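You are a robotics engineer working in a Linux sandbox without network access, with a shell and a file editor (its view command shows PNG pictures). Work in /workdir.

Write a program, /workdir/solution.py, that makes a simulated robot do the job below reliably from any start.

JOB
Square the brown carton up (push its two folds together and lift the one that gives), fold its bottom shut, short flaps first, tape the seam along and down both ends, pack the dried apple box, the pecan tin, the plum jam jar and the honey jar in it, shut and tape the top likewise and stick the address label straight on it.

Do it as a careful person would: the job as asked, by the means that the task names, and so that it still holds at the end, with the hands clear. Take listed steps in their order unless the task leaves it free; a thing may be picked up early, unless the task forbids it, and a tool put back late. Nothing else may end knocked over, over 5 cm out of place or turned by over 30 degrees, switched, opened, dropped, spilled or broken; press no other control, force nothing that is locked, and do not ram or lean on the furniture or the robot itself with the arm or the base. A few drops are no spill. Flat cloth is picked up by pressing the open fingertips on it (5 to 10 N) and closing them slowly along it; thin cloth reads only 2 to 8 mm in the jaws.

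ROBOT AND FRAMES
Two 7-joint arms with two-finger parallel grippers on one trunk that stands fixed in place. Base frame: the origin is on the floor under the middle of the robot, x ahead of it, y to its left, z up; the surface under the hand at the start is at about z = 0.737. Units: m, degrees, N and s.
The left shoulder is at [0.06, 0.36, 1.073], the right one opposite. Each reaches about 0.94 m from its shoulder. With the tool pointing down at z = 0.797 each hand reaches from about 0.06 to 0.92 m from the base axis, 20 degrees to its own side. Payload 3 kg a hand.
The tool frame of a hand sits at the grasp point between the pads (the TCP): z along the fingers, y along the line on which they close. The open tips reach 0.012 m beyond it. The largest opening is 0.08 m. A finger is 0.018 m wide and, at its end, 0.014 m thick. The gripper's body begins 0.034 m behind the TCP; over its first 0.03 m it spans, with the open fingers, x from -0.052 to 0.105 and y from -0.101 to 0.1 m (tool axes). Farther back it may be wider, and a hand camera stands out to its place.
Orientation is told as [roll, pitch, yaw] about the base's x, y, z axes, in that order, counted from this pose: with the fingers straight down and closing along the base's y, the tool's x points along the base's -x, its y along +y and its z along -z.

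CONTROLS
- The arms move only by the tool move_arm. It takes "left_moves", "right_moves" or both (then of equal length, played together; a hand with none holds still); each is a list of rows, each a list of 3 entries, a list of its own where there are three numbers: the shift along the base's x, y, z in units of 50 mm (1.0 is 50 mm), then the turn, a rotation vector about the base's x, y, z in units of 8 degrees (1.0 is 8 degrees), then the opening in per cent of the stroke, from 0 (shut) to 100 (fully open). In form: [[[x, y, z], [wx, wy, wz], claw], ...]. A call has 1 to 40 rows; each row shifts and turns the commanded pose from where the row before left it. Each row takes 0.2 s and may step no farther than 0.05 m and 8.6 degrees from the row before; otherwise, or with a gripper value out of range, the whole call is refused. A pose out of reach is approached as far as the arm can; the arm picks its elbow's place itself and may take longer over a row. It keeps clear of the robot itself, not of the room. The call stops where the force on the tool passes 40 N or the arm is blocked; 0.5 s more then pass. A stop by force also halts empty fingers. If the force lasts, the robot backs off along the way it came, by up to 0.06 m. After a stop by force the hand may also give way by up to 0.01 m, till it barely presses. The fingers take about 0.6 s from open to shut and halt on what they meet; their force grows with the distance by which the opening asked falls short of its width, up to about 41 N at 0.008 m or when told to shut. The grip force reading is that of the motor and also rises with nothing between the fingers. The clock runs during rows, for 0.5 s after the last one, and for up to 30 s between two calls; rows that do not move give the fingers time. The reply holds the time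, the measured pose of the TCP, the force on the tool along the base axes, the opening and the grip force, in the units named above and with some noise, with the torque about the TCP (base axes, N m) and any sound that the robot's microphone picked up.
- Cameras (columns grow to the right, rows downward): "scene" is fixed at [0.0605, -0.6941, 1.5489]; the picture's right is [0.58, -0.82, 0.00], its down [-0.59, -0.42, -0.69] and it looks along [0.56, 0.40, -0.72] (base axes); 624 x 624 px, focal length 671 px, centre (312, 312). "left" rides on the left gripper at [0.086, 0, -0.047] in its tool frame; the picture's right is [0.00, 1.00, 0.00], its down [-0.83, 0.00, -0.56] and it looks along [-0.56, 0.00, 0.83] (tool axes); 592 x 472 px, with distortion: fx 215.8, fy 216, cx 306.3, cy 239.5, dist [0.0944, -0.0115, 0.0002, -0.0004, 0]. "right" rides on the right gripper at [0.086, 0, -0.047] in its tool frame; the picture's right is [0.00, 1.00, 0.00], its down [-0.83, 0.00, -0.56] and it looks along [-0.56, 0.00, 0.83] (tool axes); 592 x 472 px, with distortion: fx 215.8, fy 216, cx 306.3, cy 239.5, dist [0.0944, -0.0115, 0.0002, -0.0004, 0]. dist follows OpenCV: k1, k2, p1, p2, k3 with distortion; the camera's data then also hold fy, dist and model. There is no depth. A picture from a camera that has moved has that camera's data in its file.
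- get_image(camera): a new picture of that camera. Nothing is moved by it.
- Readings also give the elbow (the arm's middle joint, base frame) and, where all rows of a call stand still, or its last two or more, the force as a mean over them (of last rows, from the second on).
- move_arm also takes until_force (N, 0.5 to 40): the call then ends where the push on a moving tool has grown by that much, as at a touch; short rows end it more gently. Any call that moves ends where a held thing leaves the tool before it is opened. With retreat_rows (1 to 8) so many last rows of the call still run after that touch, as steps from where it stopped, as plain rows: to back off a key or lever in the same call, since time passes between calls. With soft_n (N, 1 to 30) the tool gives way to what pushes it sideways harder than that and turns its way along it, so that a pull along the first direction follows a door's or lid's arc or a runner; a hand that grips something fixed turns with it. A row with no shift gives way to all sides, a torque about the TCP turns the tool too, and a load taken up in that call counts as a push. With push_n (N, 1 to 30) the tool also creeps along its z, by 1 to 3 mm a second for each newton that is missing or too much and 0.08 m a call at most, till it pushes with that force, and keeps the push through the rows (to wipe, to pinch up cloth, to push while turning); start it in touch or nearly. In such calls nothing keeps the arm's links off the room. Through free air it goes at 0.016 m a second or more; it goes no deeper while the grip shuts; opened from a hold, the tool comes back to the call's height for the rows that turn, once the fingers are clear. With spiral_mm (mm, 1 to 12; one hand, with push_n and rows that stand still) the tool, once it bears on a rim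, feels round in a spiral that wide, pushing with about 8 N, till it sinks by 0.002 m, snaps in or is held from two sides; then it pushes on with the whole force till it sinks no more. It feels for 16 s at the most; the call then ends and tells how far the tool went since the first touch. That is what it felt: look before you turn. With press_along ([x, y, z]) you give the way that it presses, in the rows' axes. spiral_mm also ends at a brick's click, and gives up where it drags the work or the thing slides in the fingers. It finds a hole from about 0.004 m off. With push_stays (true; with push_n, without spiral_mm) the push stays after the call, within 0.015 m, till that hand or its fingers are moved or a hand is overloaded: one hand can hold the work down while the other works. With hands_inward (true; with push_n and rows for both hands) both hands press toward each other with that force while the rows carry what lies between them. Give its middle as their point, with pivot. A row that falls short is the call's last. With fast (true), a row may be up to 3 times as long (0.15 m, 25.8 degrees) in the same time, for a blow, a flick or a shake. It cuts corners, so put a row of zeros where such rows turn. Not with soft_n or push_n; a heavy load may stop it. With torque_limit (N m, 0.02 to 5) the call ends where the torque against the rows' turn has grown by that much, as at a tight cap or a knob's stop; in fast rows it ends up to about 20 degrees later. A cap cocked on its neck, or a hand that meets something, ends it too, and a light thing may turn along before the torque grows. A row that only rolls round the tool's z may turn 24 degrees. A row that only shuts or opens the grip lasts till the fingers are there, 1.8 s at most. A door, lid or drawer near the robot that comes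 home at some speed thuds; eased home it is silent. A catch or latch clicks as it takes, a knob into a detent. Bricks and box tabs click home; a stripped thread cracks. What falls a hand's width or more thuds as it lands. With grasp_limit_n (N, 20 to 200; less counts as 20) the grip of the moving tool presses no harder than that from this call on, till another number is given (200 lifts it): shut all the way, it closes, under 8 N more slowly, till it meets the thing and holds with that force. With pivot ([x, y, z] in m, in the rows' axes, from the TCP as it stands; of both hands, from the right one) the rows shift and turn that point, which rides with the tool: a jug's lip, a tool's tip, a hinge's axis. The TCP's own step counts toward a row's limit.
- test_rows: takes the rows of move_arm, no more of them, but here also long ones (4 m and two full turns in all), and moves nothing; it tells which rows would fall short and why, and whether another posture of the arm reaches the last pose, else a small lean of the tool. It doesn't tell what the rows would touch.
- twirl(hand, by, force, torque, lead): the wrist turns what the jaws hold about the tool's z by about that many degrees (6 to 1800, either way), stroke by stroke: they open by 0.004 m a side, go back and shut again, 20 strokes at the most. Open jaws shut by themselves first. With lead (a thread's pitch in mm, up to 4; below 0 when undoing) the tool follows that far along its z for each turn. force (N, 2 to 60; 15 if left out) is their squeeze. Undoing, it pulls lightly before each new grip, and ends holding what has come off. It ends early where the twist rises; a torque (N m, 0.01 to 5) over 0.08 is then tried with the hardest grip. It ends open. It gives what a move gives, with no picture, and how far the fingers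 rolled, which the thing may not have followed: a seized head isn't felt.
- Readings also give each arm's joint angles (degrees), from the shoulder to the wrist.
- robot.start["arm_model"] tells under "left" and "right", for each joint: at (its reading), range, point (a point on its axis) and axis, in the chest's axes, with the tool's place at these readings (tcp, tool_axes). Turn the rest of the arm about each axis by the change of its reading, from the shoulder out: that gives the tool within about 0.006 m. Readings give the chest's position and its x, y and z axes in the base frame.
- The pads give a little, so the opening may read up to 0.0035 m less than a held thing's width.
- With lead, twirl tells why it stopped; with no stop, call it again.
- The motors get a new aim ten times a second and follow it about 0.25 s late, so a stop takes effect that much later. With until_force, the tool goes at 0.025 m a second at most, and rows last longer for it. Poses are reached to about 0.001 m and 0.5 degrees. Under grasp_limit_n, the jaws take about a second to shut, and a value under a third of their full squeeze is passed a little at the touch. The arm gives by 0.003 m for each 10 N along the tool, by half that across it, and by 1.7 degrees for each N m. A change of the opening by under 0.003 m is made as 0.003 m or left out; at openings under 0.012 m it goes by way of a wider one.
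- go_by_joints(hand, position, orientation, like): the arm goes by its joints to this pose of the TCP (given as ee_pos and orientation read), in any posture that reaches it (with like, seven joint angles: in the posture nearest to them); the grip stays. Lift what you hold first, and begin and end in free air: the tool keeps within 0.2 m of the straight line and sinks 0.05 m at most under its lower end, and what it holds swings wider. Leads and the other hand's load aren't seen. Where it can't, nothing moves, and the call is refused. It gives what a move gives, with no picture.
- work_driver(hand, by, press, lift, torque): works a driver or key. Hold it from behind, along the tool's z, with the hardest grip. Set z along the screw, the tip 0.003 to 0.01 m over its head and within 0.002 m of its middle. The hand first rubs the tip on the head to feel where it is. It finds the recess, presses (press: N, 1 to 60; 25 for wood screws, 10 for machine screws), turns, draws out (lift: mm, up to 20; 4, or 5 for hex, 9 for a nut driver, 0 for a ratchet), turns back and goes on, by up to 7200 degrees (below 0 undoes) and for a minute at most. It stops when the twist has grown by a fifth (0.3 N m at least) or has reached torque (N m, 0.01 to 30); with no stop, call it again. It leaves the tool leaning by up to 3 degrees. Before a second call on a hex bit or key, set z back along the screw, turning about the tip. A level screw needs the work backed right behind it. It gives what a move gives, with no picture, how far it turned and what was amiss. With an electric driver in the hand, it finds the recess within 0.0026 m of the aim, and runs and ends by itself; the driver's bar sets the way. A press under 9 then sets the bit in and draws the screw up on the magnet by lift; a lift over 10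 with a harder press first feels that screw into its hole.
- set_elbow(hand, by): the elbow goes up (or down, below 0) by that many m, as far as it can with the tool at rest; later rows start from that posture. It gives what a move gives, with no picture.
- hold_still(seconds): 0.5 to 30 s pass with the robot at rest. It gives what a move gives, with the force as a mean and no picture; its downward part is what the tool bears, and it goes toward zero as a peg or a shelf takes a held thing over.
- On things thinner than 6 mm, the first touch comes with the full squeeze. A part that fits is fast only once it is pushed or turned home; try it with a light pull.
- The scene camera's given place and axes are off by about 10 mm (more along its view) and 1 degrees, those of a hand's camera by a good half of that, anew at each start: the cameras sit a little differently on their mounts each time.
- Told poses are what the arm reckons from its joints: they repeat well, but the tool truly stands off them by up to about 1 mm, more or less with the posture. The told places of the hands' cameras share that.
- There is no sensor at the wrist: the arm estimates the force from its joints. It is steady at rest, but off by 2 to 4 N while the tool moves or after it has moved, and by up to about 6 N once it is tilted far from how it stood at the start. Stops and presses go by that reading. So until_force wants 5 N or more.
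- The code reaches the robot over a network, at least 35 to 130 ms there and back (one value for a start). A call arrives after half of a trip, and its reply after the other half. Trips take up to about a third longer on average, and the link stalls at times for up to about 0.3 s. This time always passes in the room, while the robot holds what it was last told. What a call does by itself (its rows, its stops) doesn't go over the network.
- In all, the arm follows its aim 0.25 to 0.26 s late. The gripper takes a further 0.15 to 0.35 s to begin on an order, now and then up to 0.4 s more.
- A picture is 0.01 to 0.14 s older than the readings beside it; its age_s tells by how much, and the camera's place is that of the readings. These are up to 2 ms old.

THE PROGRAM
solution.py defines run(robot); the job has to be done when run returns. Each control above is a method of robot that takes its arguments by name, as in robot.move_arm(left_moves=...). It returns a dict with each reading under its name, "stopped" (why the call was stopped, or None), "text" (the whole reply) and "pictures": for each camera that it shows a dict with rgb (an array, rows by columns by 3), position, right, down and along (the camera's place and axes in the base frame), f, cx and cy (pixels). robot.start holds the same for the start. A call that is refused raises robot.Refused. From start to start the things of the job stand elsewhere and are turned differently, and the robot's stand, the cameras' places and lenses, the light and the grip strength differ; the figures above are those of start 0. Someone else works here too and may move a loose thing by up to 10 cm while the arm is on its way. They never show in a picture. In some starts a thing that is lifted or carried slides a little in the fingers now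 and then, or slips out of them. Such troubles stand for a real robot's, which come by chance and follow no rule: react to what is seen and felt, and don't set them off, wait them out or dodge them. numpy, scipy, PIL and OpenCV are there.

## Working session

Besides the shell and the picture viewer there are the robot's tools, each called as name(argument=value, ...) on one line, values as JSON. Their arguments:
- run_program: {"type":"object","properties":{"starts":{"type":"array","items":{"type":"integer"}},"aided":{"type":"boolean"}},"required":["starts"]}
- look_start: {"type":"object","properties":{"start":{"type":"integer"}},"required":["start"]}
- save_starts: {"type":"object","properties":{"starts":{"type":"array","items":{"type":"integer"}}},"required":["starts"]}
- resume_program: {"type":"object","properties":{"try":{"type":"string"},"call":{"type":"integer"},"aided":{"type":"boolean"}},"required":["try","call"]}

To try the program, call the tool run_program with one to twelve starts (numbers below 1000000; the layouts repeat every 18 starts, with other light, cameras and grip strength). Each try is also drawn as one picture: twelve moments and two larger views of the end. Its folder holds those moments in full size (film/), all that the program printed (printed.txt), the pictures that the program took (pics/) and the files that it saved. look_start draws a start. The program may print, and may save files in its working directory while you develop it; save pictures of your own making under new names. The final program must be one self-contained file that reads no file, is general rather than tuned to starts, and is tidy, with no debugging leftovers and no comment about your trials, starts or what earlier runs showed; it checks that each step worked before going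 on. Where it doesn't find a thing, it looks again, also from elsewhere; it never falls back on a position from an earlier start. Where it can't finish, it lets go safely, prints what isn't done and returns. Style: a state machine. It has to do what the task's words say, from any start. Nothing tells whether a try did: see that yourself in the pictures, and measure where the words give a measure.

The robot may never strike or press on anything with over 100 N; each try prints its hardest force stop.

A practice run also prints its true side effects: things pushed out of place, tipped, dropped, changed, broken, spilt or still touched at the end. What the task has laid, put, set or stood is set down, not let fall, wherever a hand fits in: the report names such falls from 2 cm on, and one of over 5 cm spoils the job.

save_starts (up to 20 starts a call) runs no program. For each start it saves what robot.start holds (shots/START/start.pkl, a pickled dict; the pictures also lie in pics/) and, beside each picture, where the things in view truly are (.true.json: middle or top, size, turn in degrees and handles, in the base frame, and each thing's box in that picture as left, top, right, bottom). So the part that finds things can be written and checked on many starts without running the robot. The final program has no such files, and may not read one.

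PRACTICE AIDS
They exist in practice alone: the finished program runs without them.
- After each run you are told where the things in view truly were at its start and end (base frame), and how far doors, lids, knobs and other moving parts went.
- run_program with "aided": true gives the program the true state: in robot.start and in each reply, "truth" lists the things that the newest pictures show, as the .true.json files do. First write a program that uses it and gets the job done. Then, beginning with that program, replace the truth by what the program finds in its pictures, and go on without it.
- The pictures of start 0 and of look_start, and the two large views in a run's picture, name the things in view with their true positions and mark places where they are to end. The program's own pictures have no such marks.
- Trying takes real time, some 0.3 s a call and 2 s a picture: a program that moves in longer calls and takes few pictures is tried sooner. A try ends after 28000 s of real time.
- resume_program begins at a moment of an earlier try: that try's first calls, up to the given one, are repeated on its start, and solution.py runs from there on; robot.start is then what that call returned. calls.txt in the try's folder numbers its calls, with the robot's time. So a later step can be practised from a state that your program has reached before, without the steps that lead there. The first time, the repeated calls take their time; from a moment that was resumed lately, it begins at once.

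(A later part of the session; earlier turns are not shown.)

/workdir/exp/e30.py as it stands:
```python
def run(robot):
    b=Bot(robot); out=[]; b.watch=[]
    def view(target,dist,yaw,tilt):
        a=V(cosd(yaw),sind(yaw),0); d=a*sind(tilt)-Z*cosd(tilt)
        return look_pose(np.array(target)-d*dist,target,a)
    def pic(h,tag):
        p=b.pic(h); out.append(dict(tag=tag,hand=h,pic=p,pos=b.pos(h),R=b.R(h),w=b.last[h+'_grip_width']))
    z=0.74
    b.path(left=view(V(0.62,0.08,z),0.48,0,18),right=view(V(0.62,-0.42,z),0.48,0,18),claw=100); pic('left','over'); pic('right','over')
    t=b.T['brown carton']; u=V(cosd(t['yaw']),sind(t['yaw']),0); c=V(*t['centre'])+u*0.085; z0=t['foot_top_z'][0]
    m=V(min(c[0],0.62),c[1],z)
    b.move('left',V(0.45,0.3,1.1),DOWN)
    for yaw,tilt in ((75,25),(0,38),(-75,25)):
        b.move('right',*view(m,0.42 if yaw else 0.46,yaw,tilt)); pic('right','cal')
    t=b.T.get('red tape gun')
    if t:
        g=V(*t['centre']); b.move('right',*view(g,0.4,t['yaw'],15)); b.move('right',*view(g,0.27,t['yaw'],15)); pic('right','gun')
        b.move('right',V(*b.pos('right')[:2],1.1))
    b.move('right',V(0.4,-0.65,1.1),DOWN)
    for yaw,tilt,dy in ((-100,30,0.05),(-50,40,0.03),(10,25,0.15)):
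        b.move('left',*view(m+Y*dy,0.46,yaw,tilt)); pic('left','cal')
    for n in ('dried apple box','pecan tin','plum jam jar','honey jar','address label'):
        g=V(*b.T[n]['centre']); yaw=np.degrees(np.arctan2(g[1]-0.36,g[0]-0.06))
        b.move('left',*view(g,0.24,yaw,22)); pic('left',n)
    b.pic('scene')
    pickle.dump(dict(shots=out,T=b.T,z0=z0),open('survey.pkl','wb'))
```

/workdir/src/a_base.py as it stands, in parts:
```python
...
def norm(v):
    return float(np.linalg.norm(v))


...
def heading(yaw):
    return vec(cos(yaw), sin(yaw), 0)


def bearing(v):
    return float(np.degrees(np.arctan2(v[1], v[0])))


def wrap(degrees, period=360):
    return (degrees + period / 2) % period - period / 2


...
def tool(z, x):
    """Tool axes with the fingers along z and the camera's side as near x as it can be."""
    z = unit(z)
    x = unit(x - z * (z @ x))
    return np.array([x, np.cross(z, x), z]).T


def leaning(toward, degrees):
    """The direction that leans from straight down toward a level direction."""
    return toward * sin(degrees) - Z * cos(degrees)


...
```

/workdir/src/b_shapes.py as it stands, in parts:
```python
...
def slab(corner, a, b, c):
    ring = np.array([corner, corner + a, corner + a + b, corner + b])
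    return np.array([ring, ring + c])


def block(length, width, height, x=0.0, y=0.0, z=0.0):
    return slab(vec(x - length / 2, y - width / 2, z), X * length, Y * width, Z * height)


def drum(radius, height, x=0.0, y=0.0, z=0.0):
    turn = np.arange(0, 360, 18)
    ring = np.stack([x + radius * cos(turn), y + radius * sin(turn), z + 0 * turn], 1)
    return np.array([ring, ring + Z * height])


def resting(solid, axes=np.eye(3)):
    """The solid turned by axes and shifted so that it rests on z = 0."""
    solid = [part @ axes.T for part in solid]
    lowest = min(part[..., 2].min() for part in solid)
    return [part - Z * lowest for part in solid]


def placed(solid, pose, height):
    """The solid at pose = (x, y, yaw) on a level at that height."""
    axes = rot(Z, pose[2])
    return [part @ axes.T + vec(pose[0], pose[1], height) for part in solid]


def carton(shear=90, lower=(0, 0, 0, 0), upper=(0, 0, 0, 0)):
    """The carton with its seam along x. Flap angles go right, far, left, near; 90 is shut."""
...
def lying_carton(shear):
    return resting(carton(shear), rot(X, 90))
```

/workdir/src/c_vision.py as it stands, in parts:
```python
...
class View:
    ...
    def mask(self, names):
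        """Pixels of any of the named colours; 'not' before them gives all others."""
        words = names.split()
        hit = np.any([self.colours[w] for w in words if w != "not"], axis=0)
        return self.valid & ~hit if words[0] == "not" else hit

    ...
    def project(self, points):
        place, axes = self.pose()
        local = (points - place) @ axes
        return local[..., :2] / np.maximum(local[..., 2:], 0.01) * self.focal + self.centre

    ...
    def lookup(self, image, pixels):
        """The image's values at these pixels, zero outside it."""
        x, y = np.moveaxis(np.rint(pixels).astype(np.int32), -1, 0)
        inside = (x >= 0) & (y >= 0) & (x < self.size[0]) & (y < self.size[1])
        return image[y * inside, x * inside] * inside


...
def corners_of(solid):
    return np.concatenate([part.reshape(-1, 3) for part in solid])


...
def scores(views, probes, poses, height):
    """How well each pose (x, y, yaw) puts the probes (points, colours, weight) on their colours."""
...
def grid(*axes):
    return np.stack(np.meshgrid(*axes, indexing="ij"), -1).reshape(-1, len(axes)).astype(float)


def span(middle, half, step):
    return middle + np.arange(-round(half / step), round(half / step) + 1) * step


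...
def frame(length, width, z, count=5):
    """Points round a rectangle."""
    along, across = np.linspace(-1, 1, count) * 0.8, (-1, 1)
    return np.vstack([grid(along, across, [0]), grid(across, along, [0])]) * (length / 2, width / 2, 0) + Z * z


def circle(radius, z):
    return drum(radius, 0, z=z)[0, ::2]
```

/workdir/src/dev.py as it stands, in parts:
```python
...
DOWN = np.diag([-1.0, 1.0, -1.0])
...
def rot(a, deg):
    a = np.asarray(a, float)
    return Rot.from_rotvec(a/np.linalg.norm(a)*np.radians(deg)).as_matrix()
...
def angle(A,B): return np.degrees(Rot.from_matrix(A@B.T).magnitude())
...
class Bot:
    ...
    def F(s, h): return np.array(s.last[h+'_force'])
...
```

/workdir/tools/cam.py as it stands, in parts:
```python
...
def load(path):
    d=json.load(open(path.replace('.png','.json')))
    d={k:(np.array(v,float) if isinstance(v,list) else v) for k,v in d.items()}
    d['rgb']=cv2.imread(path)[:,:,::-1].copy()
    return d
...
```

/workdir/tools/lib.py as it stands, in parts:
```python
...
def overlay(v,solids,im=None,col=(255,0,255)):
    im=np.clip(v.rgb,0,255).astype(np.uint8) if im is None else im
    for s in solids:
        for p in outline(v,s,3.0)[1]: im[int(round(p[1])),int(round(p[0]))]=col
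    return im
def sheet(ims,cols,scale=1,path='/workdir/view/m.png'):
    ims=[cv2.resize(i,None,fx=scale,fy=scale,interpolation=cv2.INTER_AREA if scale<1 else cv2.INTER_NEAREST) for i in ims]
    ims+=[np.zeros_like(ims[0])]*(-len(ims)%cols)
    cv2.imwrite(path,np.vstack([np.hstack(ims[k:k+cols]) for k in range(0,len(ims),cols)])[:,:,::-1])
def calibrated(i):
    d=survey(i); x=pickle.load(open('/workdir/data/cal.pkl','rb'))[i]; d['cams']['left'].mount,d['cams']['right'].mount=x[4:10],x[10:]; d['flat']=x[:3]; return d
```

```bash
cd /workdir && cat > /tmp/t5.py <<'E'
exec(open('/workdir/tools/lib.py').read())
G=[];L=[];F=[];ims=[];E=[]
for i in range(18):
    d=calibrated(i); z=d['z0']; T=d['T']; t=T.get('red tape gun')
    views=[s['view'] for s in d['shots']]
    if t:
        p=vec(*t['centre'][:2],t['yaw'])
        m=lambda x:placed([drum(x[0],x[1]-x[2],x[3],x[4],x[2]),block(x[5]*2,x[6],x[7],x[8]+x[5],x[9],.029-x[7]/2)],p,z)
        x,q=fit(views,m,[.055,.053,.005,.038,.0075,.06,.02,.032,-.1535,-.0175],[.003]*10,'orange red'); G.append([*x*1000,q])
        if i in(0,9): v=[s['view'] for s in d['shots'] if s['tag']=='gun'][0]; ims.append(overlay(v,[m(x)]))
    t=T['address label']; p=vec(*t['centre'][:2],t['yaw']+90)
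    m=lambda x:placed([block(x[0],x[1],.0003,x[2],x[3],x[4])],p,z)
    x,q=fit(views,m,[.114,.076,0,0,.075],[.003]*5,'white','table dark card'); f=T['label feeder']
    L.append([*x*1000,q,(t['centre'][2]-z)*1000,*(rot(Z,-p[2])@(vec(*f['centre'])-t['centre']))[:2]*1000,*vec(*f['size'])*1000])
    t=T.get('leaflet')
    if t:
        p=vec(*t['centre'][:2],t['yaw']+90)
        m=lambda x:placed([slab(vec(x[0],-x[1],0),Y*2*x[1],vec(sin(x[2]),0,cos(x[2]))*.28,X*.002)],p,z)
        x,q=fit(views,m,[-.09,.21,20],[.02,.01,10],'white',reaches=(14,8,4,3)); F.append([*x*(1000,1000,1),q])
        if i in(0,9): ims.append(overlay(views[3],[m(x)])); ims.append(overlay(views[6],[m(x)]))
for a in (G,L,F): print(np.median(a,0),'\n',np.std(a,0))
sheet(ims,3,1)
E
python3 /tmp/t5.py
```

```text
[  54.13   56.06    7.58   35.9     9.58   63.75   20.79   32.65 -152.91  -16.94    0.55] 
 [0.32 1.13 0.49 0.91 0.88 0.54 1.14 2.   0.47 1.05 0.04]
[115.74  76.99  -1.17   0.71  77.81   0.86  75.    26.    -0.12 120.   118.    75.  ] 
 [0.65 0.46 1.55 1.23 1.22 0.06 0.31 0.36 0.44 0.   0.   0.  ]
[-91.37 212.17  26.74   0.52] 
 [1.42 1.08 4.07 0.07]
```

View /workdir/view/m.png

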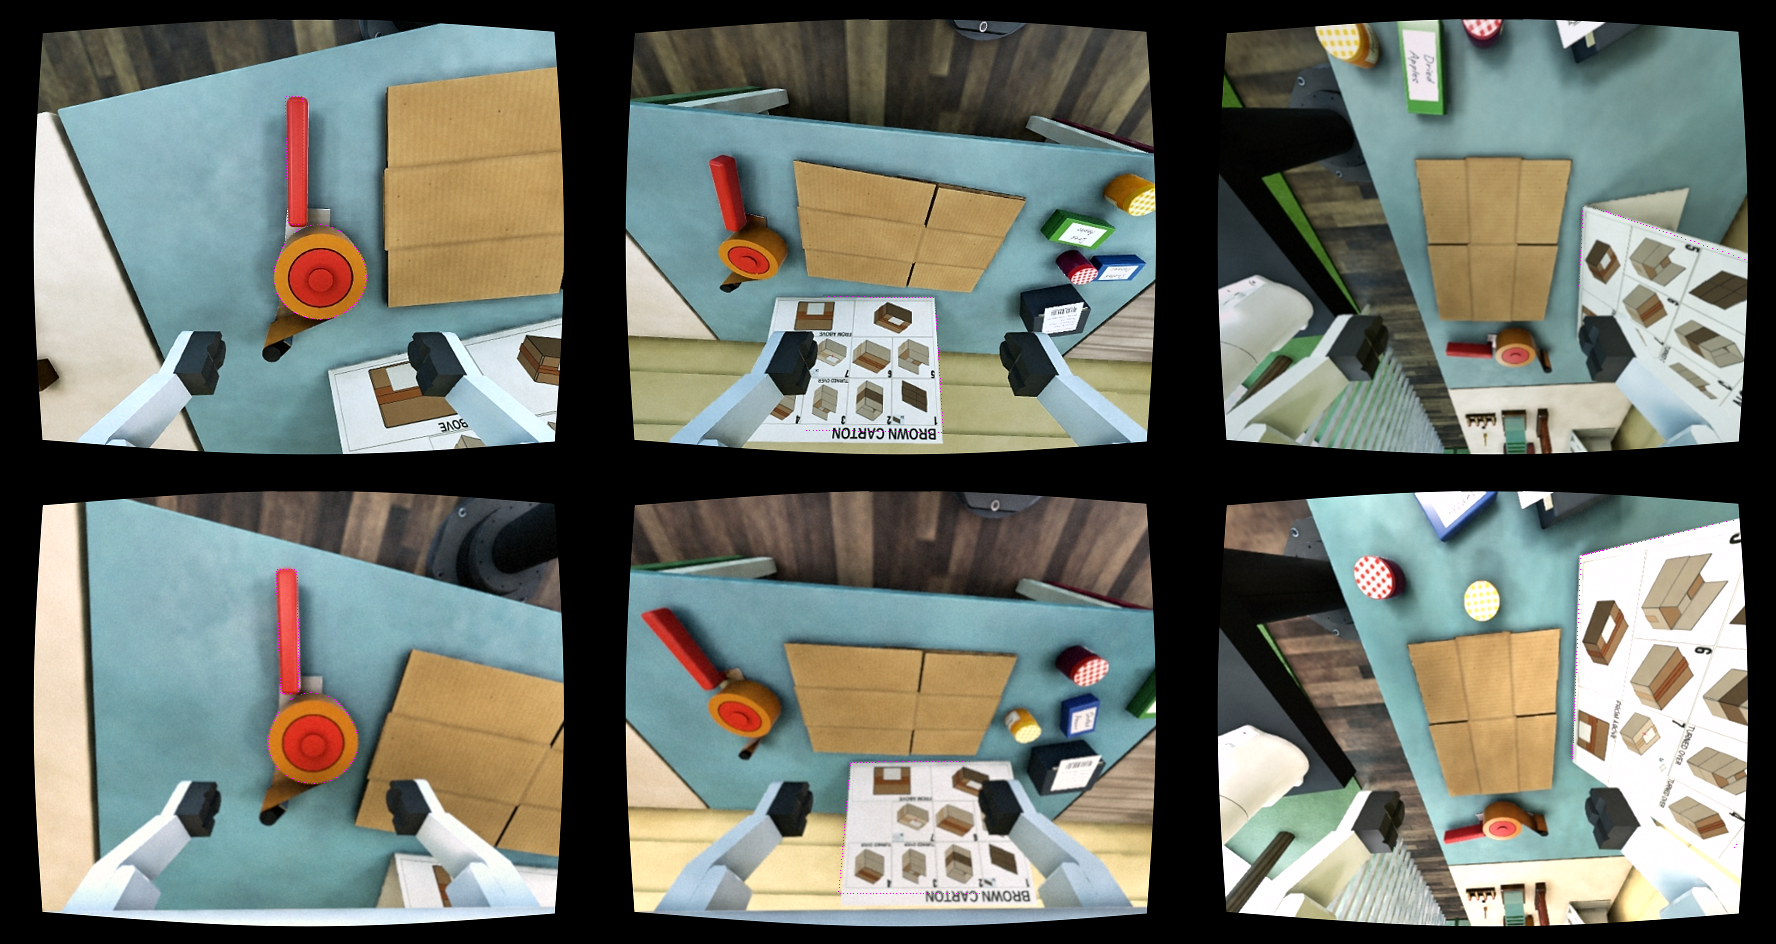

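```bash
cd /workdir && cat > src/d_things.py <<'E'

# --------------------------------------------------------------------------- the things

class Shape:
    """One way that a thing can rest: its solid, the blocks that bound it and the colours on and round it."""

    def __init__(self, solid, probes, turns, inner, outer="table", bounds=None):
        self.solid, self.probes, self.turns = solid, probes, turns
        self.inner, self.outer, self.bounds = inner, outer, bounds or solid

    def find(self, views, table, places):
        """The best match among the places (x, y, 0) on a table of that height."""
        first = scores(views, self.probes[:1], places, table)
        poses = (places[np.argsort(-first)[:500], None] + grid([0], [0], self.turns)).reshape(-1, 3)
        score, matches = scores(views, self.probes, poses, table), []
        while len(matches) < 4 and score.max() >= (0.45 if matches else 0):
            guess = poses[score.argmax()]
            pose, edges = fit(views, lambda p: placed(self.solid, p, table), guess, (0.01, 0.01, 8),
                              self.inner, self.outer)
            colours = scores(views, self.probes, pose[None], table)[0]
            matches.append(Found(self, pose, table, 0.6 * colours + 0.4 * edges))
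            score[np.linalg.norm((poses - guess)[:, :2], axis=1) < 0.05] = 0
        return max(matches, key=lambda match: match.trust)


class Frame:
    """A level frame on the table."""

    def __init__(self, pose, table):
        self.pose, self.yaw = vec(*pose[:3]), pose[2]
        self.origin, self.axes = vec(pose[0], pose[1], table), rot(Z, pose[2])

    def at(self, x, y, z):
        return self.origin + self.axes @ vec(x, y, z)

    def __call__(self, *poses):
        """These tool poses, given in this frame, in the base frame."""
        return [(self.origin + self.axes @ place, self.axes @ axes) for place, axes in poses]

    def local(self, points):
        return (points - self.origin) @ self.axes


class Found(Frame):
    """Where a thing was seen, and how far the pictures bear that out (0 to 1)."""

    def __init__(self, shape, pose, table, trust):
        super().__init__(pose, table)
        self.shape, self.trust = shape, trust
        self.blocks = placed(shape.bounds, pose, table)


def box_shape(length, width, height, colour):
    probes = [(frame(length - 0.012, width - 0.008, height - 0.004), colour, 0.4),
              (grid(span(0, 0.04, 0.01), (-0.01, 0.01), [height / 2]), colour + " white", 0.3),
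              (frame(length + 0.04, width + 0.04, height / 2), "not " + colour, 0.3)]
    return Shape([block(length, width, height)], probes, range(0, 180, 10), "not table card")


def jar_shape(lid):
    probes = [(np.vstack([circle(0.008, JAR_HEIGHT), circle(0.016, JAR_HEIGHT)]), lid, 0.5),
              (circle(0.02, JAR_HEIGHT / 2), "not table", 0.2),
              (circle(0.042, JAR_HEIGHT), "not white " + lid, 0.3)]
    bounds = [block(2 * JAR_RADIUS, 2 * JAR_RADIUS, JAR_HEIGHT)]
    return Shape([drum(JAR_RADIUS, JAR_HEIGHT)], probes, [0], "not table", bounds=bounds)


def gun_shape():
    """The origin is the middle of the roll; x points to the nose."""
    handle = block(0.127, 0.021, 0.032, -0.1255, -0.027, 0.013)
    probes = [(circle(0.02, 0.057), "red", 0.3), (circle(0.047, 0.056), "orange", 0.3),
              (grid(span(-0.13, 0.05, 0.01), [-0.027], [0.04]), "red", 0.4)]
    bounds = [block(0.11, 0.11, 0.058), handle, block(0.08, 0.06, 0.058, 0.08, -0.045)]
    return Shape([drum(0.054, 0.049, z=0.007), handle], probes, range(0, 360, 4), "orange red", bounds=bounds)


def label_shape():
    """The label on its feeder; x points from its free end into the feeder."""
    probes = [(frame(0.104, 0.068, FEEDER_HEIGHT), "white", 0.5),
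              (frame(0.14, 0.1, FEEDER_HEIGHT), "table dark card", 0.5)]
    return Shape([block(0.115, 0.077, 0.001, z=FEEDER_HEIGHT)], probes, range(-72, 73, 6), "white", "table dark card",
                 [block(0.142, 0.12, FEEDER_HEIGHT + 0.003, 0.014)])


def leaflet_shape():
    """The origin is the middle of its lower edge; x points to where it leans."""
    up = vec(sin(28), 0, cos(28))
    across = span(0, 0.2, 0.025)
    probes = [(np.vstack([grid([0], across, [0]) + up * rise for rise in (0.015, 0.04)]), "white", 0.45),
              (grid([-0.015], across, [0]), "table card", 0.35),
              (grid([0.01], (-0.25, -0.235, 0.235, 0.25), [0]), "not white", 0.2)]
    board = slab(-Y * 0.211, Y * 0.422, up * 0.3, np.cross(Y, up) * 0.003)
    return Shape([board], probes, range(-45, 46, 3), "white", bounds=[board, block(0.05, 0.42, 0.26, 0.165)])


JAR_RADIUS, JAR_HEIGHT, FEEDER_HEIGHT = 0.0255, 0.057, 0.075
APPLES, PECANS, JAM, HONEY = GOODS = ("dried apple box", "pecan tin", "plum jam jar", "honey jar")
GUN, LABEL, LEAFLET = "tape gun", "address label", "leaflet"
SHAPES = {
    APPLES: [box_shape(0.105, 0.052, 0.034, "green")],
    PECANS: [box_shape(0.09, 0.054, 0.03, "blue")],
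    JAM: [jar_shape("pink")],
    HONEY: [jar_shape("cream")],
    GUN: [gun_shape()],
    LABEL: [label_shape()],
    LEAFLET: [leaflet_shape()],
}


def table_outline(views, table, inside):
    """The corners of the table top that holds the point inside."""
    xs, ys = span(0.75, 0.6, 0.01), span(-0.15, 1.0, 0.01)
    cells = grid(xs, ys, [table])
    votes = np.zeros(len(cells))
    for view in views:
        say = 2.0 * view.mask("table") - view.mask("not table white card")
        votes += view.lookup(say, view.project(cells))
    top = (votes > 0) | (np.linalg.norm(cells[:, :2] - inside[:2], axis=1) < 0.12)
    top = cv2.morphologyEx(top.reshape(len(xs), -1).astype(np.uint8), cv2.MORPH_OPEN, np.ones((3, 3)))
    _, parts = cv2.connectedComponents(cv2.dilate(top, np.ones((7, 7))))
    main = (top > 0) & (parts == np.bincount(parts[top > 0]).argmax())
    points = cells[main.ravel()]
    fits = [(np.percentile((points @ rot(Z, yaw))[:, :2], (0.5, 99.5), axis=0), yaw) for yaw in range(-45, 45)]
    (low, high), yaw = min(fits, key=lambda f: np.prod(f[0][1] - f[0][0]))
    return placed([block(*(high - low), 1.0, *(high + low) / 2, -0.5)], (0, 0, yaw), table)[0]

E
cat > /tmp/t6.py <<'E'
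exec(open('/workdir/tools/lib.py').read())
ims=[];W={}
for i in range(18):
    d=calibrated(i); z=d['z0']; T=d['T']; T[GUN]=T.get('red tape gun')
    over=[s['view'] for s in d['shots'] if s['tag'] in('over','cal')]
    tb=table_outline(over,z,d['flat']); e=tb[0,1]-tb[0,0]; f=tb[0,3]-tb[0,0]
    P=grid(span(.65,.35,.01),span(-.2,.7,.01),[0]); u=(P-tb[0,0])@e/(e@e); w=(P-tb[0,0])@f/(f@f); P=P[(u>0)&(u<1)&(w>0)&(w<1)]
    s='%d tab %.2f x %.2f yaw %d'%(i,norm(e),norm(f),bearing(e)); W[i]=dict(table=tb,z=z,flat=d['flat'],things={})
    for n,(sh,) in SHAPES.items():
        m=sh.find(over[:2]+([over[3]] if n==LEAFLET else [over[-1]]),z,P); t=T.get(n); W[i]['things'][n]=m.pose
        if t:
            tr=vec(*t['centre'][:2],t['yaw'])
            if n in(LABEL,LEAFLET): tr[2]+=90
            tr[:2]+=(rot(Z,tr[2])@{GUN:vec(.036,.0095,0),LEAFLET:vec(-.091,0,0)}.get(n,0*X))[:2]; W[i]['things'][n]=tr
        s+=' | %s %s %.2f'%(n[:3],'%.0f'%(1000*norm(m.pose[:2]-tr[:2])) if t else '?',m.trust)
    print(s)
    im=overlay(over[0],[]); c=tb[0].copy(); c[:,2]=z
    for k in range(4):
        for t in np.linspace(0,1,80):
            p=over[0].project(c[k]*t+c[k-1]*(1-t)); cv2.circle(im,tuple(int(v) for v in np.clip(p,-9e3,9e3)),2,(255,0,255),-1)
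    ims.append(im)
pickle.dump(W,open('/workdir/data/worlds.pkl','wb'))
sheet(ims,6,.5)
E
python3 /tmp/t6.py
```

```text
0 tab 0.69 x 1.20 yaw -5 | dri 3 0.88 | pec 3 0.80 | plu 2 0.96 | hon 3 0.96 | tap 2 0.82 | add 976 0.65 | lea 3 0.67
1 tab 0.70 x 1.20 yaw -4 | dri 3 0.90 | pec 3 0.83 | plu 3 0.96 | hon 2 0.69 | tap 1 0.79 | add 5 0.95 | lea 75 0.59
2 tab 0.69 x 1.20 yaw 3 | dri 2 0.74 | pec 2 0.83 | plu 1 0.98 | hon 2 0.85 | tap 0 0.73 | add 1 0.94 | lea 1 0.72
3 tab 0.70 x 1.20 yaw 2 | dri 4 0.86 | pec 3 0.80 | plu 4 0.99 | hon 3 1.00 | tap 1 0.84 | add 2 0.97 | lea 1 0.75
4 tab 0.70 x 1.20 yaw 6 | dri 2 0.93 | pec 5 0.84 | plu 3 0.88 | hon 3 1.00 | tap 2 0.78 | add 5 0.70 | lea 3 0.78
5 tab 0.69 x 1.20 yaw 0 | dri 5 0.80 | pec 2 0.84 | plu 3 0.87 | hon 3 0.91 | tap 0 0.73 | add 2 0.96 | lea ? 0.67
6 tab 0.69 x 1.19 yaw 4 | dri 3 0.88 | pec 3 0.70 | plu 1 0.96 | hon 1 0.97 | tap 2 0.83 | add 0 0.96 | lea 182 0.45
7 tab 0.69 x 1.20 yaw 1 | dri 1 0.97 | pec 1 0.79 | plu 2 0.67 | hon 1 0.99 | tap 2 0.79 | add 2 0.95 | lea 3 0.70
8 tab 0.70 x 1.20 yaw 5 | dri 2 0.87 | pec 4 0.76 | plu 5 0.96 | hon 6 0.82 | tap 2 0.79 | add 3 0.96 | lea ? 0.39
9 tab 0.69 x 1.20 yaw -5 | dri 3 0.86 | pec 1 0.77 | plu 2 0.98 | hon 2 0.96 | tap 2 0.80 | add 1 0.95 | lea 2 0.75
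10 tab 0.69 x 1.20 yaw 5 | dri 1 0.70 | pec 2 0.84 | plu 1 0.93 | hon 3 0.89 | tap 1 0.74 | add 3 0.91 | lea 2 0.79
11 tab 0.69 x 1.20 yaw -2 | dri 1 0.95 | pec 3 0.86 | plu 0 0.93 | hon 2 0.90 | tap 2 0.85 | add 2 0.97 | lea 2 0.76
12 tab 0.69 x 1.20 yaw -4 | dri 2 0.87 | pec 2 0.93 | plu 1 0.97 | hon 1 0.97 | tap 1 0.83 | add 2 0.94 | lea 3 0.72
13 tab 0.69 x 1.20 yaw 1 | dri 3 0.84 | pec 3 0.88 | plu 2 0.94 | hon 3 0.99 | tap 1 0.84 | add 1 0.96 | lea ? 0.71
14 tab 0.69 x 1.20 yaw -6 | dri 2 0.93 | pec 2 0.78 | plu 2 0.93 | hon 2 0.99 | tap 0 0.83 | add 1 0.95 | lea 145 0.54
15 tab 0.70 x 1.20 yaw 0 | dri 3 0.92 | pec 4 0.82 | plu 4 0.87 | hon 3 0.95 | tap ? 0.84 | add 3 0.95 | lea ? 0.63
16 tab 0.70 x 1.20 yaw -5 | dri 2 0.88 | pec 2 0.89 | plu 2 0.93 | hon 3 0.99 | tap 2 0.80 | add 4 0.96 | lea 2 0.73
17 tab 0.70 x 1.20 yaw -1 | dri 1 0.86 | pec 2 0.80 | plu 1 0.60 | hon 1 0.95 | tap 1 0.77 | add 1 0.97 | lea 3 0.71
```

View /workdir/view/m.png

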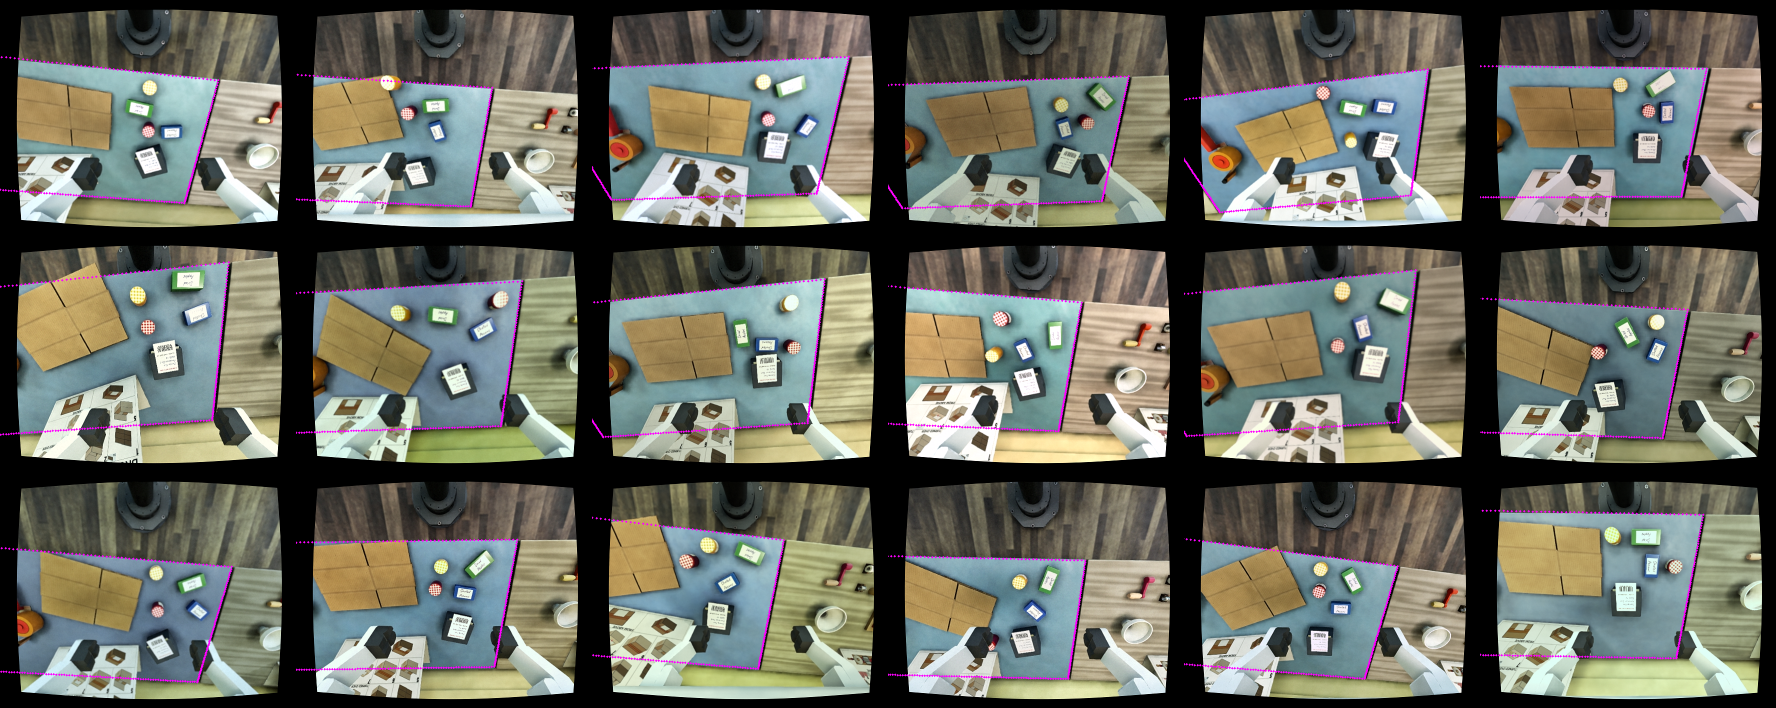

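```bash
cd /workdir && python3 - <<'E'
s=open('src/d_things.py').read()
s=s.replace('''    board = slab(-Y * 0.211, Y * 0.422, up * 0.3, np.cross(Y, up) * 0.003)
    return Shape([board], probes, range(-45, 46, 3), "white", bounds=[board, block(0.05, 0.42, 0.26, 0.165)])
''','''    board, with_stand = (slab(-Y * 0.211, Y * 0.422, up * 0.3, np.cross(Y, up) * depth) for depth in (0.003, 0.17))
    return Shape([board], probes, range(-45, 46, 3), "white", bounds=[with_stand])
''')
open('src/d_things.py','w').write(s)
E
cat > src/e_poses.py <<'E'

# --------------------------------------------------------------------------- tool poses
# A pose is (place, axes). These are given in the carton's frame: the origin is on the
# table under its middle and x runs along its seam (to the right while it lies, else ahead).

TIP, HALF_FINGER, FINGER_OUT = 0.012, 0.009, 0.047
HALF_LENGTH, HALF_WIDTH = LENGTH / 2 + BOARD, WIDTH / 2 + BOARD
TUBE = 0.271
BOTTOM_HINGE, TOP_HINGE = 0.187, 0.103
STOP_AT, SQUARE_SHIFT = -0.212, 0.08
SQUARED_AT = STOP_AT + SQUARE_SHIFT + LENGTH / 2
GUN_GRASP = (vec(-0.088, -0.027, 0.029), tool(-Z, -X))
ROLLER = vec(0.1055, -0.06, 0.029)


def raised(pose, height):
    return pose[0] + Z * height, pose[1]


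def by_tips(point, axes):
    return point - axes[:, 2] * TIP, axes


def fold_stop(lean, shift):
    """The left fingers as a stop at the fold that stays on the table."""
    axes = tool(leaning(X, lean), -X)
    return by_tips(vec(STOP_AT + shift, 0, 0.002 + 0.016 * sin(lean)) + axes[:, 0] * HALF_FINGER, axes)


def fold_lift(shear, squeeze, lean, shift=0.0):
    """The right fingers against the fold that rises."""
    axes = tool(leaning(X, lean), X)
    fold = vec(STOP_AT + LENGTH + shift, 0, BOARD) + (WIDTH - squeeze) * vec(cos(shear), 0, sin(shear))
    proud = BOARD * max(sin(shear - lean), sin(lean))
    return fold + axes @ vec(HALF_FINGER + proud, 0, -0.003), axes


def wall_press(hand, shear, gap=0.0):
    """The pads on the upper wall of the lying tube; the origin is the middle of the lower wall."""
    inward = SIDE[hand] * X
    point = -inward * 0.085 + WIDTH * vec(cos(shear), 0, sin(shear)) + Z * (2 * BOARD + 0.002 + gap)
    return by_tips(point, tool(leaning(inward, 14 if hand == "left" else 8), -inward))


def clamp(hand, point, camera, half):
    """The pads against a wall from the side, pointing a little down where both can still touch."""
    inward, lean = -SIDE[hand] * Y, -12 * camera[2]
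    axes = tool(inward * cos(lean) + camera * sin(lean), camera)
    return by_tips(point - inward * (half + HALF_FINGER * abs(sin(lean))), axes)


def stand_clamp(hand, turned, lift=0.0, gap=0.0):
    """The lying tube held by its short walls and turned until its near end is up."""
    spin = rot(Y, turned)
    middle = Z * (TUBE / 2 * sin(turned) + HALF_WIDTH * cos(turned) + lift)
    pose = clamp(hand, middle + spin @ vec(-0.01, 0, 0.058), spin @ -X, HALF_LENGTH + gap)
    return Frame((0, 0, 90), 0)(pose)[0]


def flip_clamp(hand, turned, lift=0.0, gap=0.0):
    """The carton held by its long walls and turned end over end."""
    spin = rot(Y, turned)
    middle = Z * (HALF_LENGTH * sin(turned) + 0.094 * abs(cos(turned)) + lift)
    return clamp(hand, middle + spin @ (Z * 0.011), spin @ -Z, HALF_WIDTH + gap)


def short_pair(hand, angle, radius):
    """The inner finger of an open hand on a short flap of the bottom."""
    out = -SIDE[hand] * X
    axes = tool(leaning(-out, 5), -Y)
    point = out * (0.122 - radius * sin(angle) + 0.007 * np.clip(3 * cos(angle), -1, 1))
    point = point + vec(0, 0.026, BOTTOM_HINGE - 0.002 + radius * cos(angle))
    return by_tips(point + axes[:, 1] * np.sign(axes[:, 1] @ out) * FINGER_OUT, axes)


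def flap_pinch(side, hinge, camera):
    return vec(0, side * 0.087, hinge + 0.074), tool(-Z, camera)


def long_push(hand, hinge, angle, radius, lean=55):
    """The fingertips on the outside of the long flap on the hand's own side."""
    out = SIDE[hand] * Y
    axes, face = tool(leaning(-out, lean), Z), out * cos(angle) + Z * sin(angle)
    point = out * (0.087 - radius * sin(angle)) + Z * (hinge + radius * cos(angle))
    return by_tips(point + face * (BOARD / 2 + HALF_FINGER * abs(face @ axes[:, 0])), axes)


def flap_brace(angle, rise=0.0):
    """The left hand round the top's left flap, which is bent out by that angle."""
    bend = rot(X, -angle)
    return vec(0, 0.087, TOP_HINGE) + bend @ Z * (0.073 + rise), bend @ tool(leaning(X, 10), -X)


def splay_push(angle, radius, lean=5):
    """The right fingertips on the inside of the top's right flap."""
    axes, face = tool(leaning(Y, lean), -Y), Y * cos(angle) - Z * sin(angle)
    point = vec(0, radius * sin(angle) - WIDTH / 2, LONG_WALL + radius * cos(angle))
    return by_tips(point + face * HALF_FINGER * abs(face @ axes[:, 0]), axes)


def short_push(end, angle, radius, lean=0):
    """The right fingers on a short flap of the top: first as a ramp on its edge, then with their tips."""
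    axes, face = tool(leaning(end * X, lean), -X), end * X * cos(angle) + Z * sin(angle)
    point = vec(end * (0.12 - radius * sin(angle)), -0.026, 0.095 + radius * cos(angle)) + face * BOARD
    out = -end * axes[:, 0]
    if angle <= lean:
        return point + out * HALF_FINGER, axes
    return point + out * 0.008 * np.clip(3 * (face @ out), -1, 1) - axes[:, 2] * 0.011, axes


def short_hold(gap):
    """One right finger on the tip of each short flap."""
    return by_tips(vec(0, -0.025, TOP_HINGE - BOARD + gap), tool(-Z, -Y))


def seam_hold(top, gap):
    """One left finger on each long flap."""
    return vec(-0.05, 0, top + 0.016 + gap), rot(Z, -35) @ tool(leaning(X, 15), -X)


def edge_hold(top, gap):
    """The left fingers on the top, over its left wall."""
    return vec(0, 0.07, top + 0.014 + gap), tool(leaning(-Y, 55), Z)


def gun_pose(x, z, slope, grasp=GUN_GRASP):
    """The right hand with the roller over the seam at (x, z) and the handle rising at that slope."""
    ahead = vec(cos(slope), 0, -sin(slope))
    gun = np.array([ahead, np.cross(-Y, ahead), -Y]).T
    return vec(x, 0, z) + gun @ (grasp[0] - ROLLER), gun @ grasp[1]


def rolling(x, z, facing, slope, grasp=GUN_GRASP):
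    """The roller on the point (x, z) of a face, aimed deep enough to press it with about 7 N."""
    lever = 0.196 * sin(facing + slope - 170)
    off = 0.011 - max(0.003, 0.00105 + 0.208 * lever ** 2)
    return gun_pose(x + off * cos(facing), z + off * sin(facing), slope, grasp)


def box_grasp(height, turn, lean=0, offset=0.006):
    camera = heading(turn)
    return Z * height - camera * offset, tool(leaning(-camera, lean), camera)


def box_slot(end, along, height, lean=0):
    """The right hand across the open carton, with its camera to the left."""
    return vec(end * along, -0.027, height), rot(Y, lean) @ tool(-Z, Y)


def jar_slot(side, lean, height):
    return vec(0, side * (0.028 + 0.0008 * lean), height), tool(leaning(side * Y, lean), -side * Y)


def label_pinch(along, height, camera):
    """In the label's frame: the fingers over and under its free end."""
    return vec(along - 0.054, 0, FEEDER_HEIGHT + height), tool(leaning(X, 57), camera)


def label_lay(along, height, lean, camera):
    return vec(along, 0.043, TOP_HINGE + BOARD / 2 + height), tool(leaning(X, lean), camera)

E
cat > src/f_plan.py <<'E'

# --------------------------------------------------------------------------- room and reach

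SHOULDER = {hand: vec(0.06, 0.36 * SIDE[hand], 1.073) for hand in HANDS}
PALM = np.vstack([
    grid((-0.03, 0, 0.03), span(0, 0.1, 0.025), (-0.036, -0.07, -0.1)),
    grid((-0.052, 0.055, 0.08, 0.105), (-0.024, 0, 0.024), (-0.035, -0.07)),
    grid((-0.088, -0.06), (-0.03, 0, 0.03), (-0.11, -0.135, -0.16)),
    *(circle(0.046, z) for z in (-0.11, -0.15)),
    *(circle(0.06, z) for z in (-0.18, -0.22, -0.26)),
])


def hand_points(pose, claw=100):
    """Points on the hand and the wrist."""
    half = 0.0004 * claw
    fingers = [grid((-HALF_FINGER, HALF_FINGER), (-half - thick, -half, half, half + thick), [z])
               for z, thick in ((TIP, 0.014), (-0.012, 0.018), (-0.03, 0.026))]
    return np.vstack([PALM, *fingers]) @ pose[1].T + pose[0]


def solid_points(solid):
    """Points along the edges of a solid."""
    points = []
    for part in solid:
        for ends in (np.roll(part, 1, 1), part[::-1]):
            for a, b in zip(part.reshape(-1, 3), ends.reshape(-1, 3)):
                points.append(np.linspace(a, b, 1 + int(norm(b - a) / 0.025), endpoint=False))
    return np.vstack(points)


def in_tool(points, grasp):
    return (points - grasp[0]) @ grasp[1]


def distance(points, part):
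    """How far the points lie outside a block, at least; below 0 inside it."""
    edges = np.array([part[0, 1], part[0, 3], part[1, 0]]) - part[0, 0]
    size = np.linalg.norm(edges, axis=1)
    a, b, c = np.moveaxis(np.abs((points - part.mean((0, 1))) @ (edges.T / size)) - size / 2, -1, 0)
    return np.maximum(np.maximum(a, b), c)


def twist(axes):
    """How far the tool is turned about its fingers, apart from its lean."""
    turn = axes @ DOWN
    return np.degrees(np.arctan2(turn[..., 1, 0] - turn[..., 0, 1], turn[..., 0, 0] + turn[..., 1, 1]))


def wrist_angle(hand, place, axes):
    """About what the last joint reads with the fingers down."""
    arm = place - SHOULDER[hand]
    return wrap(SIDE[hand] * (twist(axes) - np.degrees(np.arctan2(arm[..., 1], arm[..., 0]))) + 45) - 45


def reach(hand, place, axes):
    """By how much the arm could stretch farther."""
    arm = place - 0.207 * axes[..., 2] - SHOULDER[hand]
    along = (arm * axes[..., 2]).sum(-1)
    return 0.71 - np.hypot(along, np.sqrt((arm ** 2).sum(-1) - along ** 2) - 0.088)


def ease(hand, place, axes):
    """How far the arm is from being stretched out, folded up or at the end of its last joint."""
    unfolded = np.linalg.norm(place - 0.207 * axes[..., 2] - SHOULDER[hand], axis=-1) - 0.23
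    turn_left = 164 - np.abs(wrist_angle(hand, place, axes) + 45) + 90 * (axes[..., 2, 2] > -0.7)
    return np.minimum(np.minimum(reach(hand, place, axes), unfolded), 0.002 * turn_left)


class Sweep:
    """The room that a stage of the work needs round the carton, and the poses that it must reach."""

    def __init__(self, poses, points, feet):
        self.poses, self.feet = poses, feet
        points = np.vstack([points] + [hand_points(pose) for hand in poses for pose in poses[hand]])
        points = points[np.argsort(points[:, 2])]
        _, lowest = np.unique(np.round(points[:, :2] / 0.015), axis=0, return_index=True)
        self.points = points[lowest][points[lowest, 2] < 0.3]


def squaring_sweep():
    squared = Frame((SQUARED_AT, 0, 0), 0)
    poses = {"left": [fold_stop(3, 0), fold_stop(10, 0.06), fold_stop(17, SQUARE_SHIFT), fold_stop(17, 0.05)],
             "right": [fold_lift(2, -0.015, 15), fold_lift(50, 0, 35, 0.06)]}
    for hand in HANDS:
        poses[hand] += squared(wall_press(hand, 77, 0.03), stand_clamp(hand, 0, 0, 0.012),
                               stand_clamp(hand, 90, 0, 0.03), short_pair(hand, -10, 0.12), short_pair(hand, 90, 0.05))
    tubes = [placed(lying_carton(shear), (SQUARED_AT + WIDTH / 2 * cos(shear), 0, 0), 0) for shear in (60, 135)]
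    points = solid_points(lying_carton(2) + tubes[0] + tubes[1] + [drum(0.153, 0, SQUARED_AT)])
    feet = np.vstack([grid((-0.205, 0.12), (-0.05, 0.05), [0]), corners_of([block(0.25, 0.18, 0, SQUARED_AT)])])
    return Sweep(poses, points, feet)


def closing_sweep():
    poses = {hand: [] for hand in HANDS}
    points = [solid_points(resting(carton(90, (90,) * 4, (-85, 0, 0, 0))) + [block(0.31, 0.18, 0.1, z=0.05)])]
    for hinge in (BOTTOM_HINGE, TOP_HINGE):
        poses["left"] += [seam_hold(hinge, 0.06), edge_hold(hinge, 0)]
        for stage in ((0.15, hinge - 0.05, 105), (0.15, hinge + 0.06, 100), (-0.136, hinge - 0.05, 30),
                      (-0.136, hinge + 0.01, 30), (-0.16, hinge - 0.05, 50)):
            place, axes = gun_pose(*stage)
            poses["right"].append((place, axes))
            points.append(in_tool(solid_points(SHAPES[GUN][0].solid), GUN_GRASP) @ axes.T + place)
    for hand in HANDS:
        poses[hand] += [flip_clamp(hand, turned, 0, 0.012) for turned in (0, 180)]
        poses[hand] += [flip_clamp(hand, turned, 0.05) for turned in (45, 90, 135)]
        poses[hand] += [long_push(hand, BOTTOM_HINGE, 95, 0.04)]
    poses["left"] += [flap_brace(0, 0.04), long_push("left", TOP_HINGE, -25, 0.08, 88)]
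    poses["right"] += [long_push("right", TOP_HINGE, -75, 0.1, 75), box_slot(1, 0.02, 0.24), box_slot(-1, 0.03, 0.03),
                       short_push(-1, -10, 0.085, 45), short_push(1, -10, 0.085, 45)]
    return Sweep(poses, np.vstack(points), corners_of([block(0.25, 0.18, 0)]))


class Room:
    """The table and what stands on it."""

    def __init__(self, table, top):
        self.table, self.top, self.things = table, top, {}

    def places(self, step, border=0.0):
        """Places (x, y, 0) all over the part of the table that the arms may get to."""
        places = grid(span(0.62, 0.38, step), span(-0.2, 0.75, step), [0])
        return places[distance(places + Z * self.table, self.top) < -border]

    def clearance(self, points, names):
        """The least distance of a set of points (or of each of many) from the named things."""
        gaps = [distance(points, part).min(-1) for name in names for part in self.things[name].blocks]
        return np.min(gaps + [np.ones(points.shape[:-2])], axis=0)

    def others(self, *names):
        return [name for name in self.things if name not in names]

    def margins(self, sweep, spots):
        """For each spot: the room and reach to spare for the sweep, and how many goods are in its way."""
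        origins, turns = spots * (1, 1, 0) + Z * self.table, np.array([rot(Z, yaw) for yaw in spots[:, 2]])
        spare = -distance(origins[:, None] + sweep.feet @ turns.swapaxes(1, 2), self.top).max(1)
        for hand, poses in sweep.poses.items():
            for place, axes in poses:
                spare = np.minimum(spare, ease(hand, origins + turns @ place, turns @ axes))
        in_way = np.zeros(len(spots))
        for batch in np.array_split(np.flatnonzero(spare > min(0, spare.max()) - 0.02), 20):
            points = origins[batch, None] + sweep.points @ turns[batch].swapaxes(1, 2)
            spare[batch] = np.minimum(spare[batch], self.clearance(points, (GUN, LABEL, LEAFLET)))
            in_way[batch] = sum(self.clearance(points, [name]) < 0.01 for name in GOODS if name in self.things)
        return spare, in_way

E
cat > /tmp/t7.py <<'E'
exec(open('/workdir/tools/lib.py').read())
W=pickle.load(open('/workdir/data/worlds.pkl','rb'))
for i in range(18):
    d=calibrated(i); r=Room(d['z0'],W[i]['table']); over=[s['view'] for s in d['shots'] if s['tag'] in('over','cal')]
    m=SHAPES[LEAFLET][0].find([over[k] for k in (2,3,4,5)],r.table,r.places(.01)); print(i,'%.2f'%m.trust,(m.pose-W[i]['things'][LEAFLET])*(1000,1000,1),end='; ')
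    if 'leaflet' not in d['T']: W[i]['things'][LEAFLET]=m.pose
pickle.dump(W,open('/workdir/data/worlds.pkl','wb'))
E
python3 /tmp/t7.py
cat >> tools/lib.py <<'E'
def world(i):
    w=pickle.load(open('/workdir/data/worlds.pkl','rb'))[i]; r=Room(w['z'],w['table'])
    r.things={n:Found(SHAPES[n][0],p,w['z'],1) for n,p in w['things'].items()}; return r,w['flat']
E
cat > /tmp/t8.py <<'E'
exec(open('/workdir/tools/lib.py').read())
A,B=squaring_sweep(),closing_sweep(); print(len(A.points),len(B.points))
for i in range(18):
    r,flat=world(i); t0=time.time()
    s0,n0=r.margins(A,flat[None])
    P=grid(span(flat[0]-.04,.1,.02),span(flat[1]+.06,.14,.02),span(flat[2],35,5)); s,n=r.margins(A,P)
    same=P[:,2]==flat[2]; d=np.linalg.norm((P-flat)*(1,1,.004),axis=1)
    k=np.argmax(np.minimum(s,.025)*20-.03*n-d)
    Q=grid(span(.58,.16,.02),span(-.22,.26,.02),range(-15,41,5)); s2,n2=r.margins(B,Q); j=np.argmax(np.minimum(s2,.03)*20-.03*n2-.002*abs(Q[:,2]-10))
    print(i,'asis %.0f n%d | shift-only %.0f | best'%(s0[0]*1000,n0[0],s[same].max()*1000),(P[k]-flat),'%.0f n%d'%(s[k]*1000,n[k]),'|| B',Q[j],'%.0f n%d'%(s2[j]*1000,n2[j]),'%.1fs'%(time.time()-t0))
E
echo; python3 /tmp/t8.py
```

```text
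0 0.74 [-2.94 -2.52 -0.12]; 1 0.74 [-1.42  0.6   0.03]; 2 0.76 [-2.07  0.84  0.08]; 3 0.71 [ -2.52 -20.4    0.19]; 4 0.82 [-0.43 -1.11  0.72]; 5 0.72 [-1.16  0.51  0.45]; 6 0.52 [ 59.76 328.42 -62.38]; 7 0.75 [ 1.33 -0.41 -0.39]; 8 0.69 [153.    -8.41 -80.83]; 9 0.78 [-2.43  1.11  0.24]; 10 0.82 [-1.63  2.03  0.02]; 11 0.85 [-0.35 -0.12  0.32]; 12 0.79 [ 1.04 -2.14  0.02]; 13 0.77 [ 0.31 -0.53  0.47]; 14 0.43 [ 125.4  -316.57   58.54]; 15 0.75 [-2.83  0.96  0.71]; 16 0.73 [ 1.08  1.21 -0.69]; 17 0.74 [ 0.08 -0.82  0.19]; 
704 1012
0 asis -4 n0 | shift-only 27 | best [-0.06  0.04  5.  ] 26 n1 || B [ 0.58 -0.12  5.  ] 20 n2 0.3s
1 asis -4 n3 | shift-only 40 | best [0.   0.04 0.  ] 26 n3 || B [ 0.6  -0.28 -5.  ] 24 n3 0.3s
2 asis -34 n1 | shift-only 17 | best [-0.08 -0.04 20.  ] 25 n1 || B [ 0.56 -0.14 10.  ] 17 n1 0.4s
3 asis 12 n1 | shift-only 24 | best [-0.04  0.04  0.  ] 24 n1 || B [ 0.62 -0.18 -5.  ] 13 n0 0.3s
4 asis -47 n3 | shift-only 32 | best [-0.1  -0.02 -5.  ] 27 n2 || B [  0.66  -0.24 -15.  ] 8 n0 0.3s
5 asis 6 n1 | shift-only 22 | best [-0.08  0.    0.  ] 22 n2 || B [ 0.56 -0.14 10.  ] 11 n3 0.4s
6 asis 6 n1 | shift-only 19 | best [ -0.02   0.   -10.  ] 22 n1 || B [ 0.5 -0.3  5. ] 13 n0 0.4s
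7 asis -72 n0 | shift-only 0 | best [-0.1   0.04 35.  ] 27 n2 || B [ 0.54 -0.14 15.  ] 13 n2 0.4s
8 asis 6 n1 | shift-only 26 | best [-0.1  0.   0. ] 26 n1 || B [ 0.52 -0.06 20.  ] 15 n2 0.4s
9 asis -24 n1 | shift-only 24 | best [-0.06  0.1  10.  ] 32 n2 || B [ 0.52 -0.32 10.  ] 6 n1 0.4s
10 asis -10 n1 | shift-only 28 | best [-0.1   0.02 10.  ] 27 n2 || B [ 0.54 -0.2  10.  ] 19 n1 0.5s
11 asis -60 n1 | shift-only 6 | best [-0.08  0.04 25.  ] 25 n2 || B [ 0.58 -0.26  0.  ] 20 n1 0.3s
12 asis 7 n1 | shift-only 20 | best [-0.04  0.   10.  ] 29 n2 || B [ 0.62 -0.18 -5.  ] 15 n1 0.3s
13 asis 23 n2 | shift-only 29 | best [-0.02  0.    0.  ] 26 n1 || B [ 0.6  -0.26 -5.  ] 20 n1 0.3s
14 asis -7 n1 | shift-only 19 | best [ -0.02   0.06 -15.  ] 27 n1 || B [ 0.48 -0.38 -5.  ] 2 n1 0.4s
15 asis -152 n1 | shift-only -15 | best [-0.08  0.08 25.  ] 26 n1 || B [  0.64  -0.24 -10.  ] 9 n1 0.2s
16 asis -29 n1 | shift-only 21 | best [ -0.06   0.06 -30.  ] 25 n2 || B [ 0.6 -0.2  0. ] 13 n1 0.3s
17 asis 1 n1 | shift-only 18 | best [-0.06 -0.02  5.  ] 25 n1 || B [ 0.48 -0.24 40.  ] 16 n0 0.5s
```

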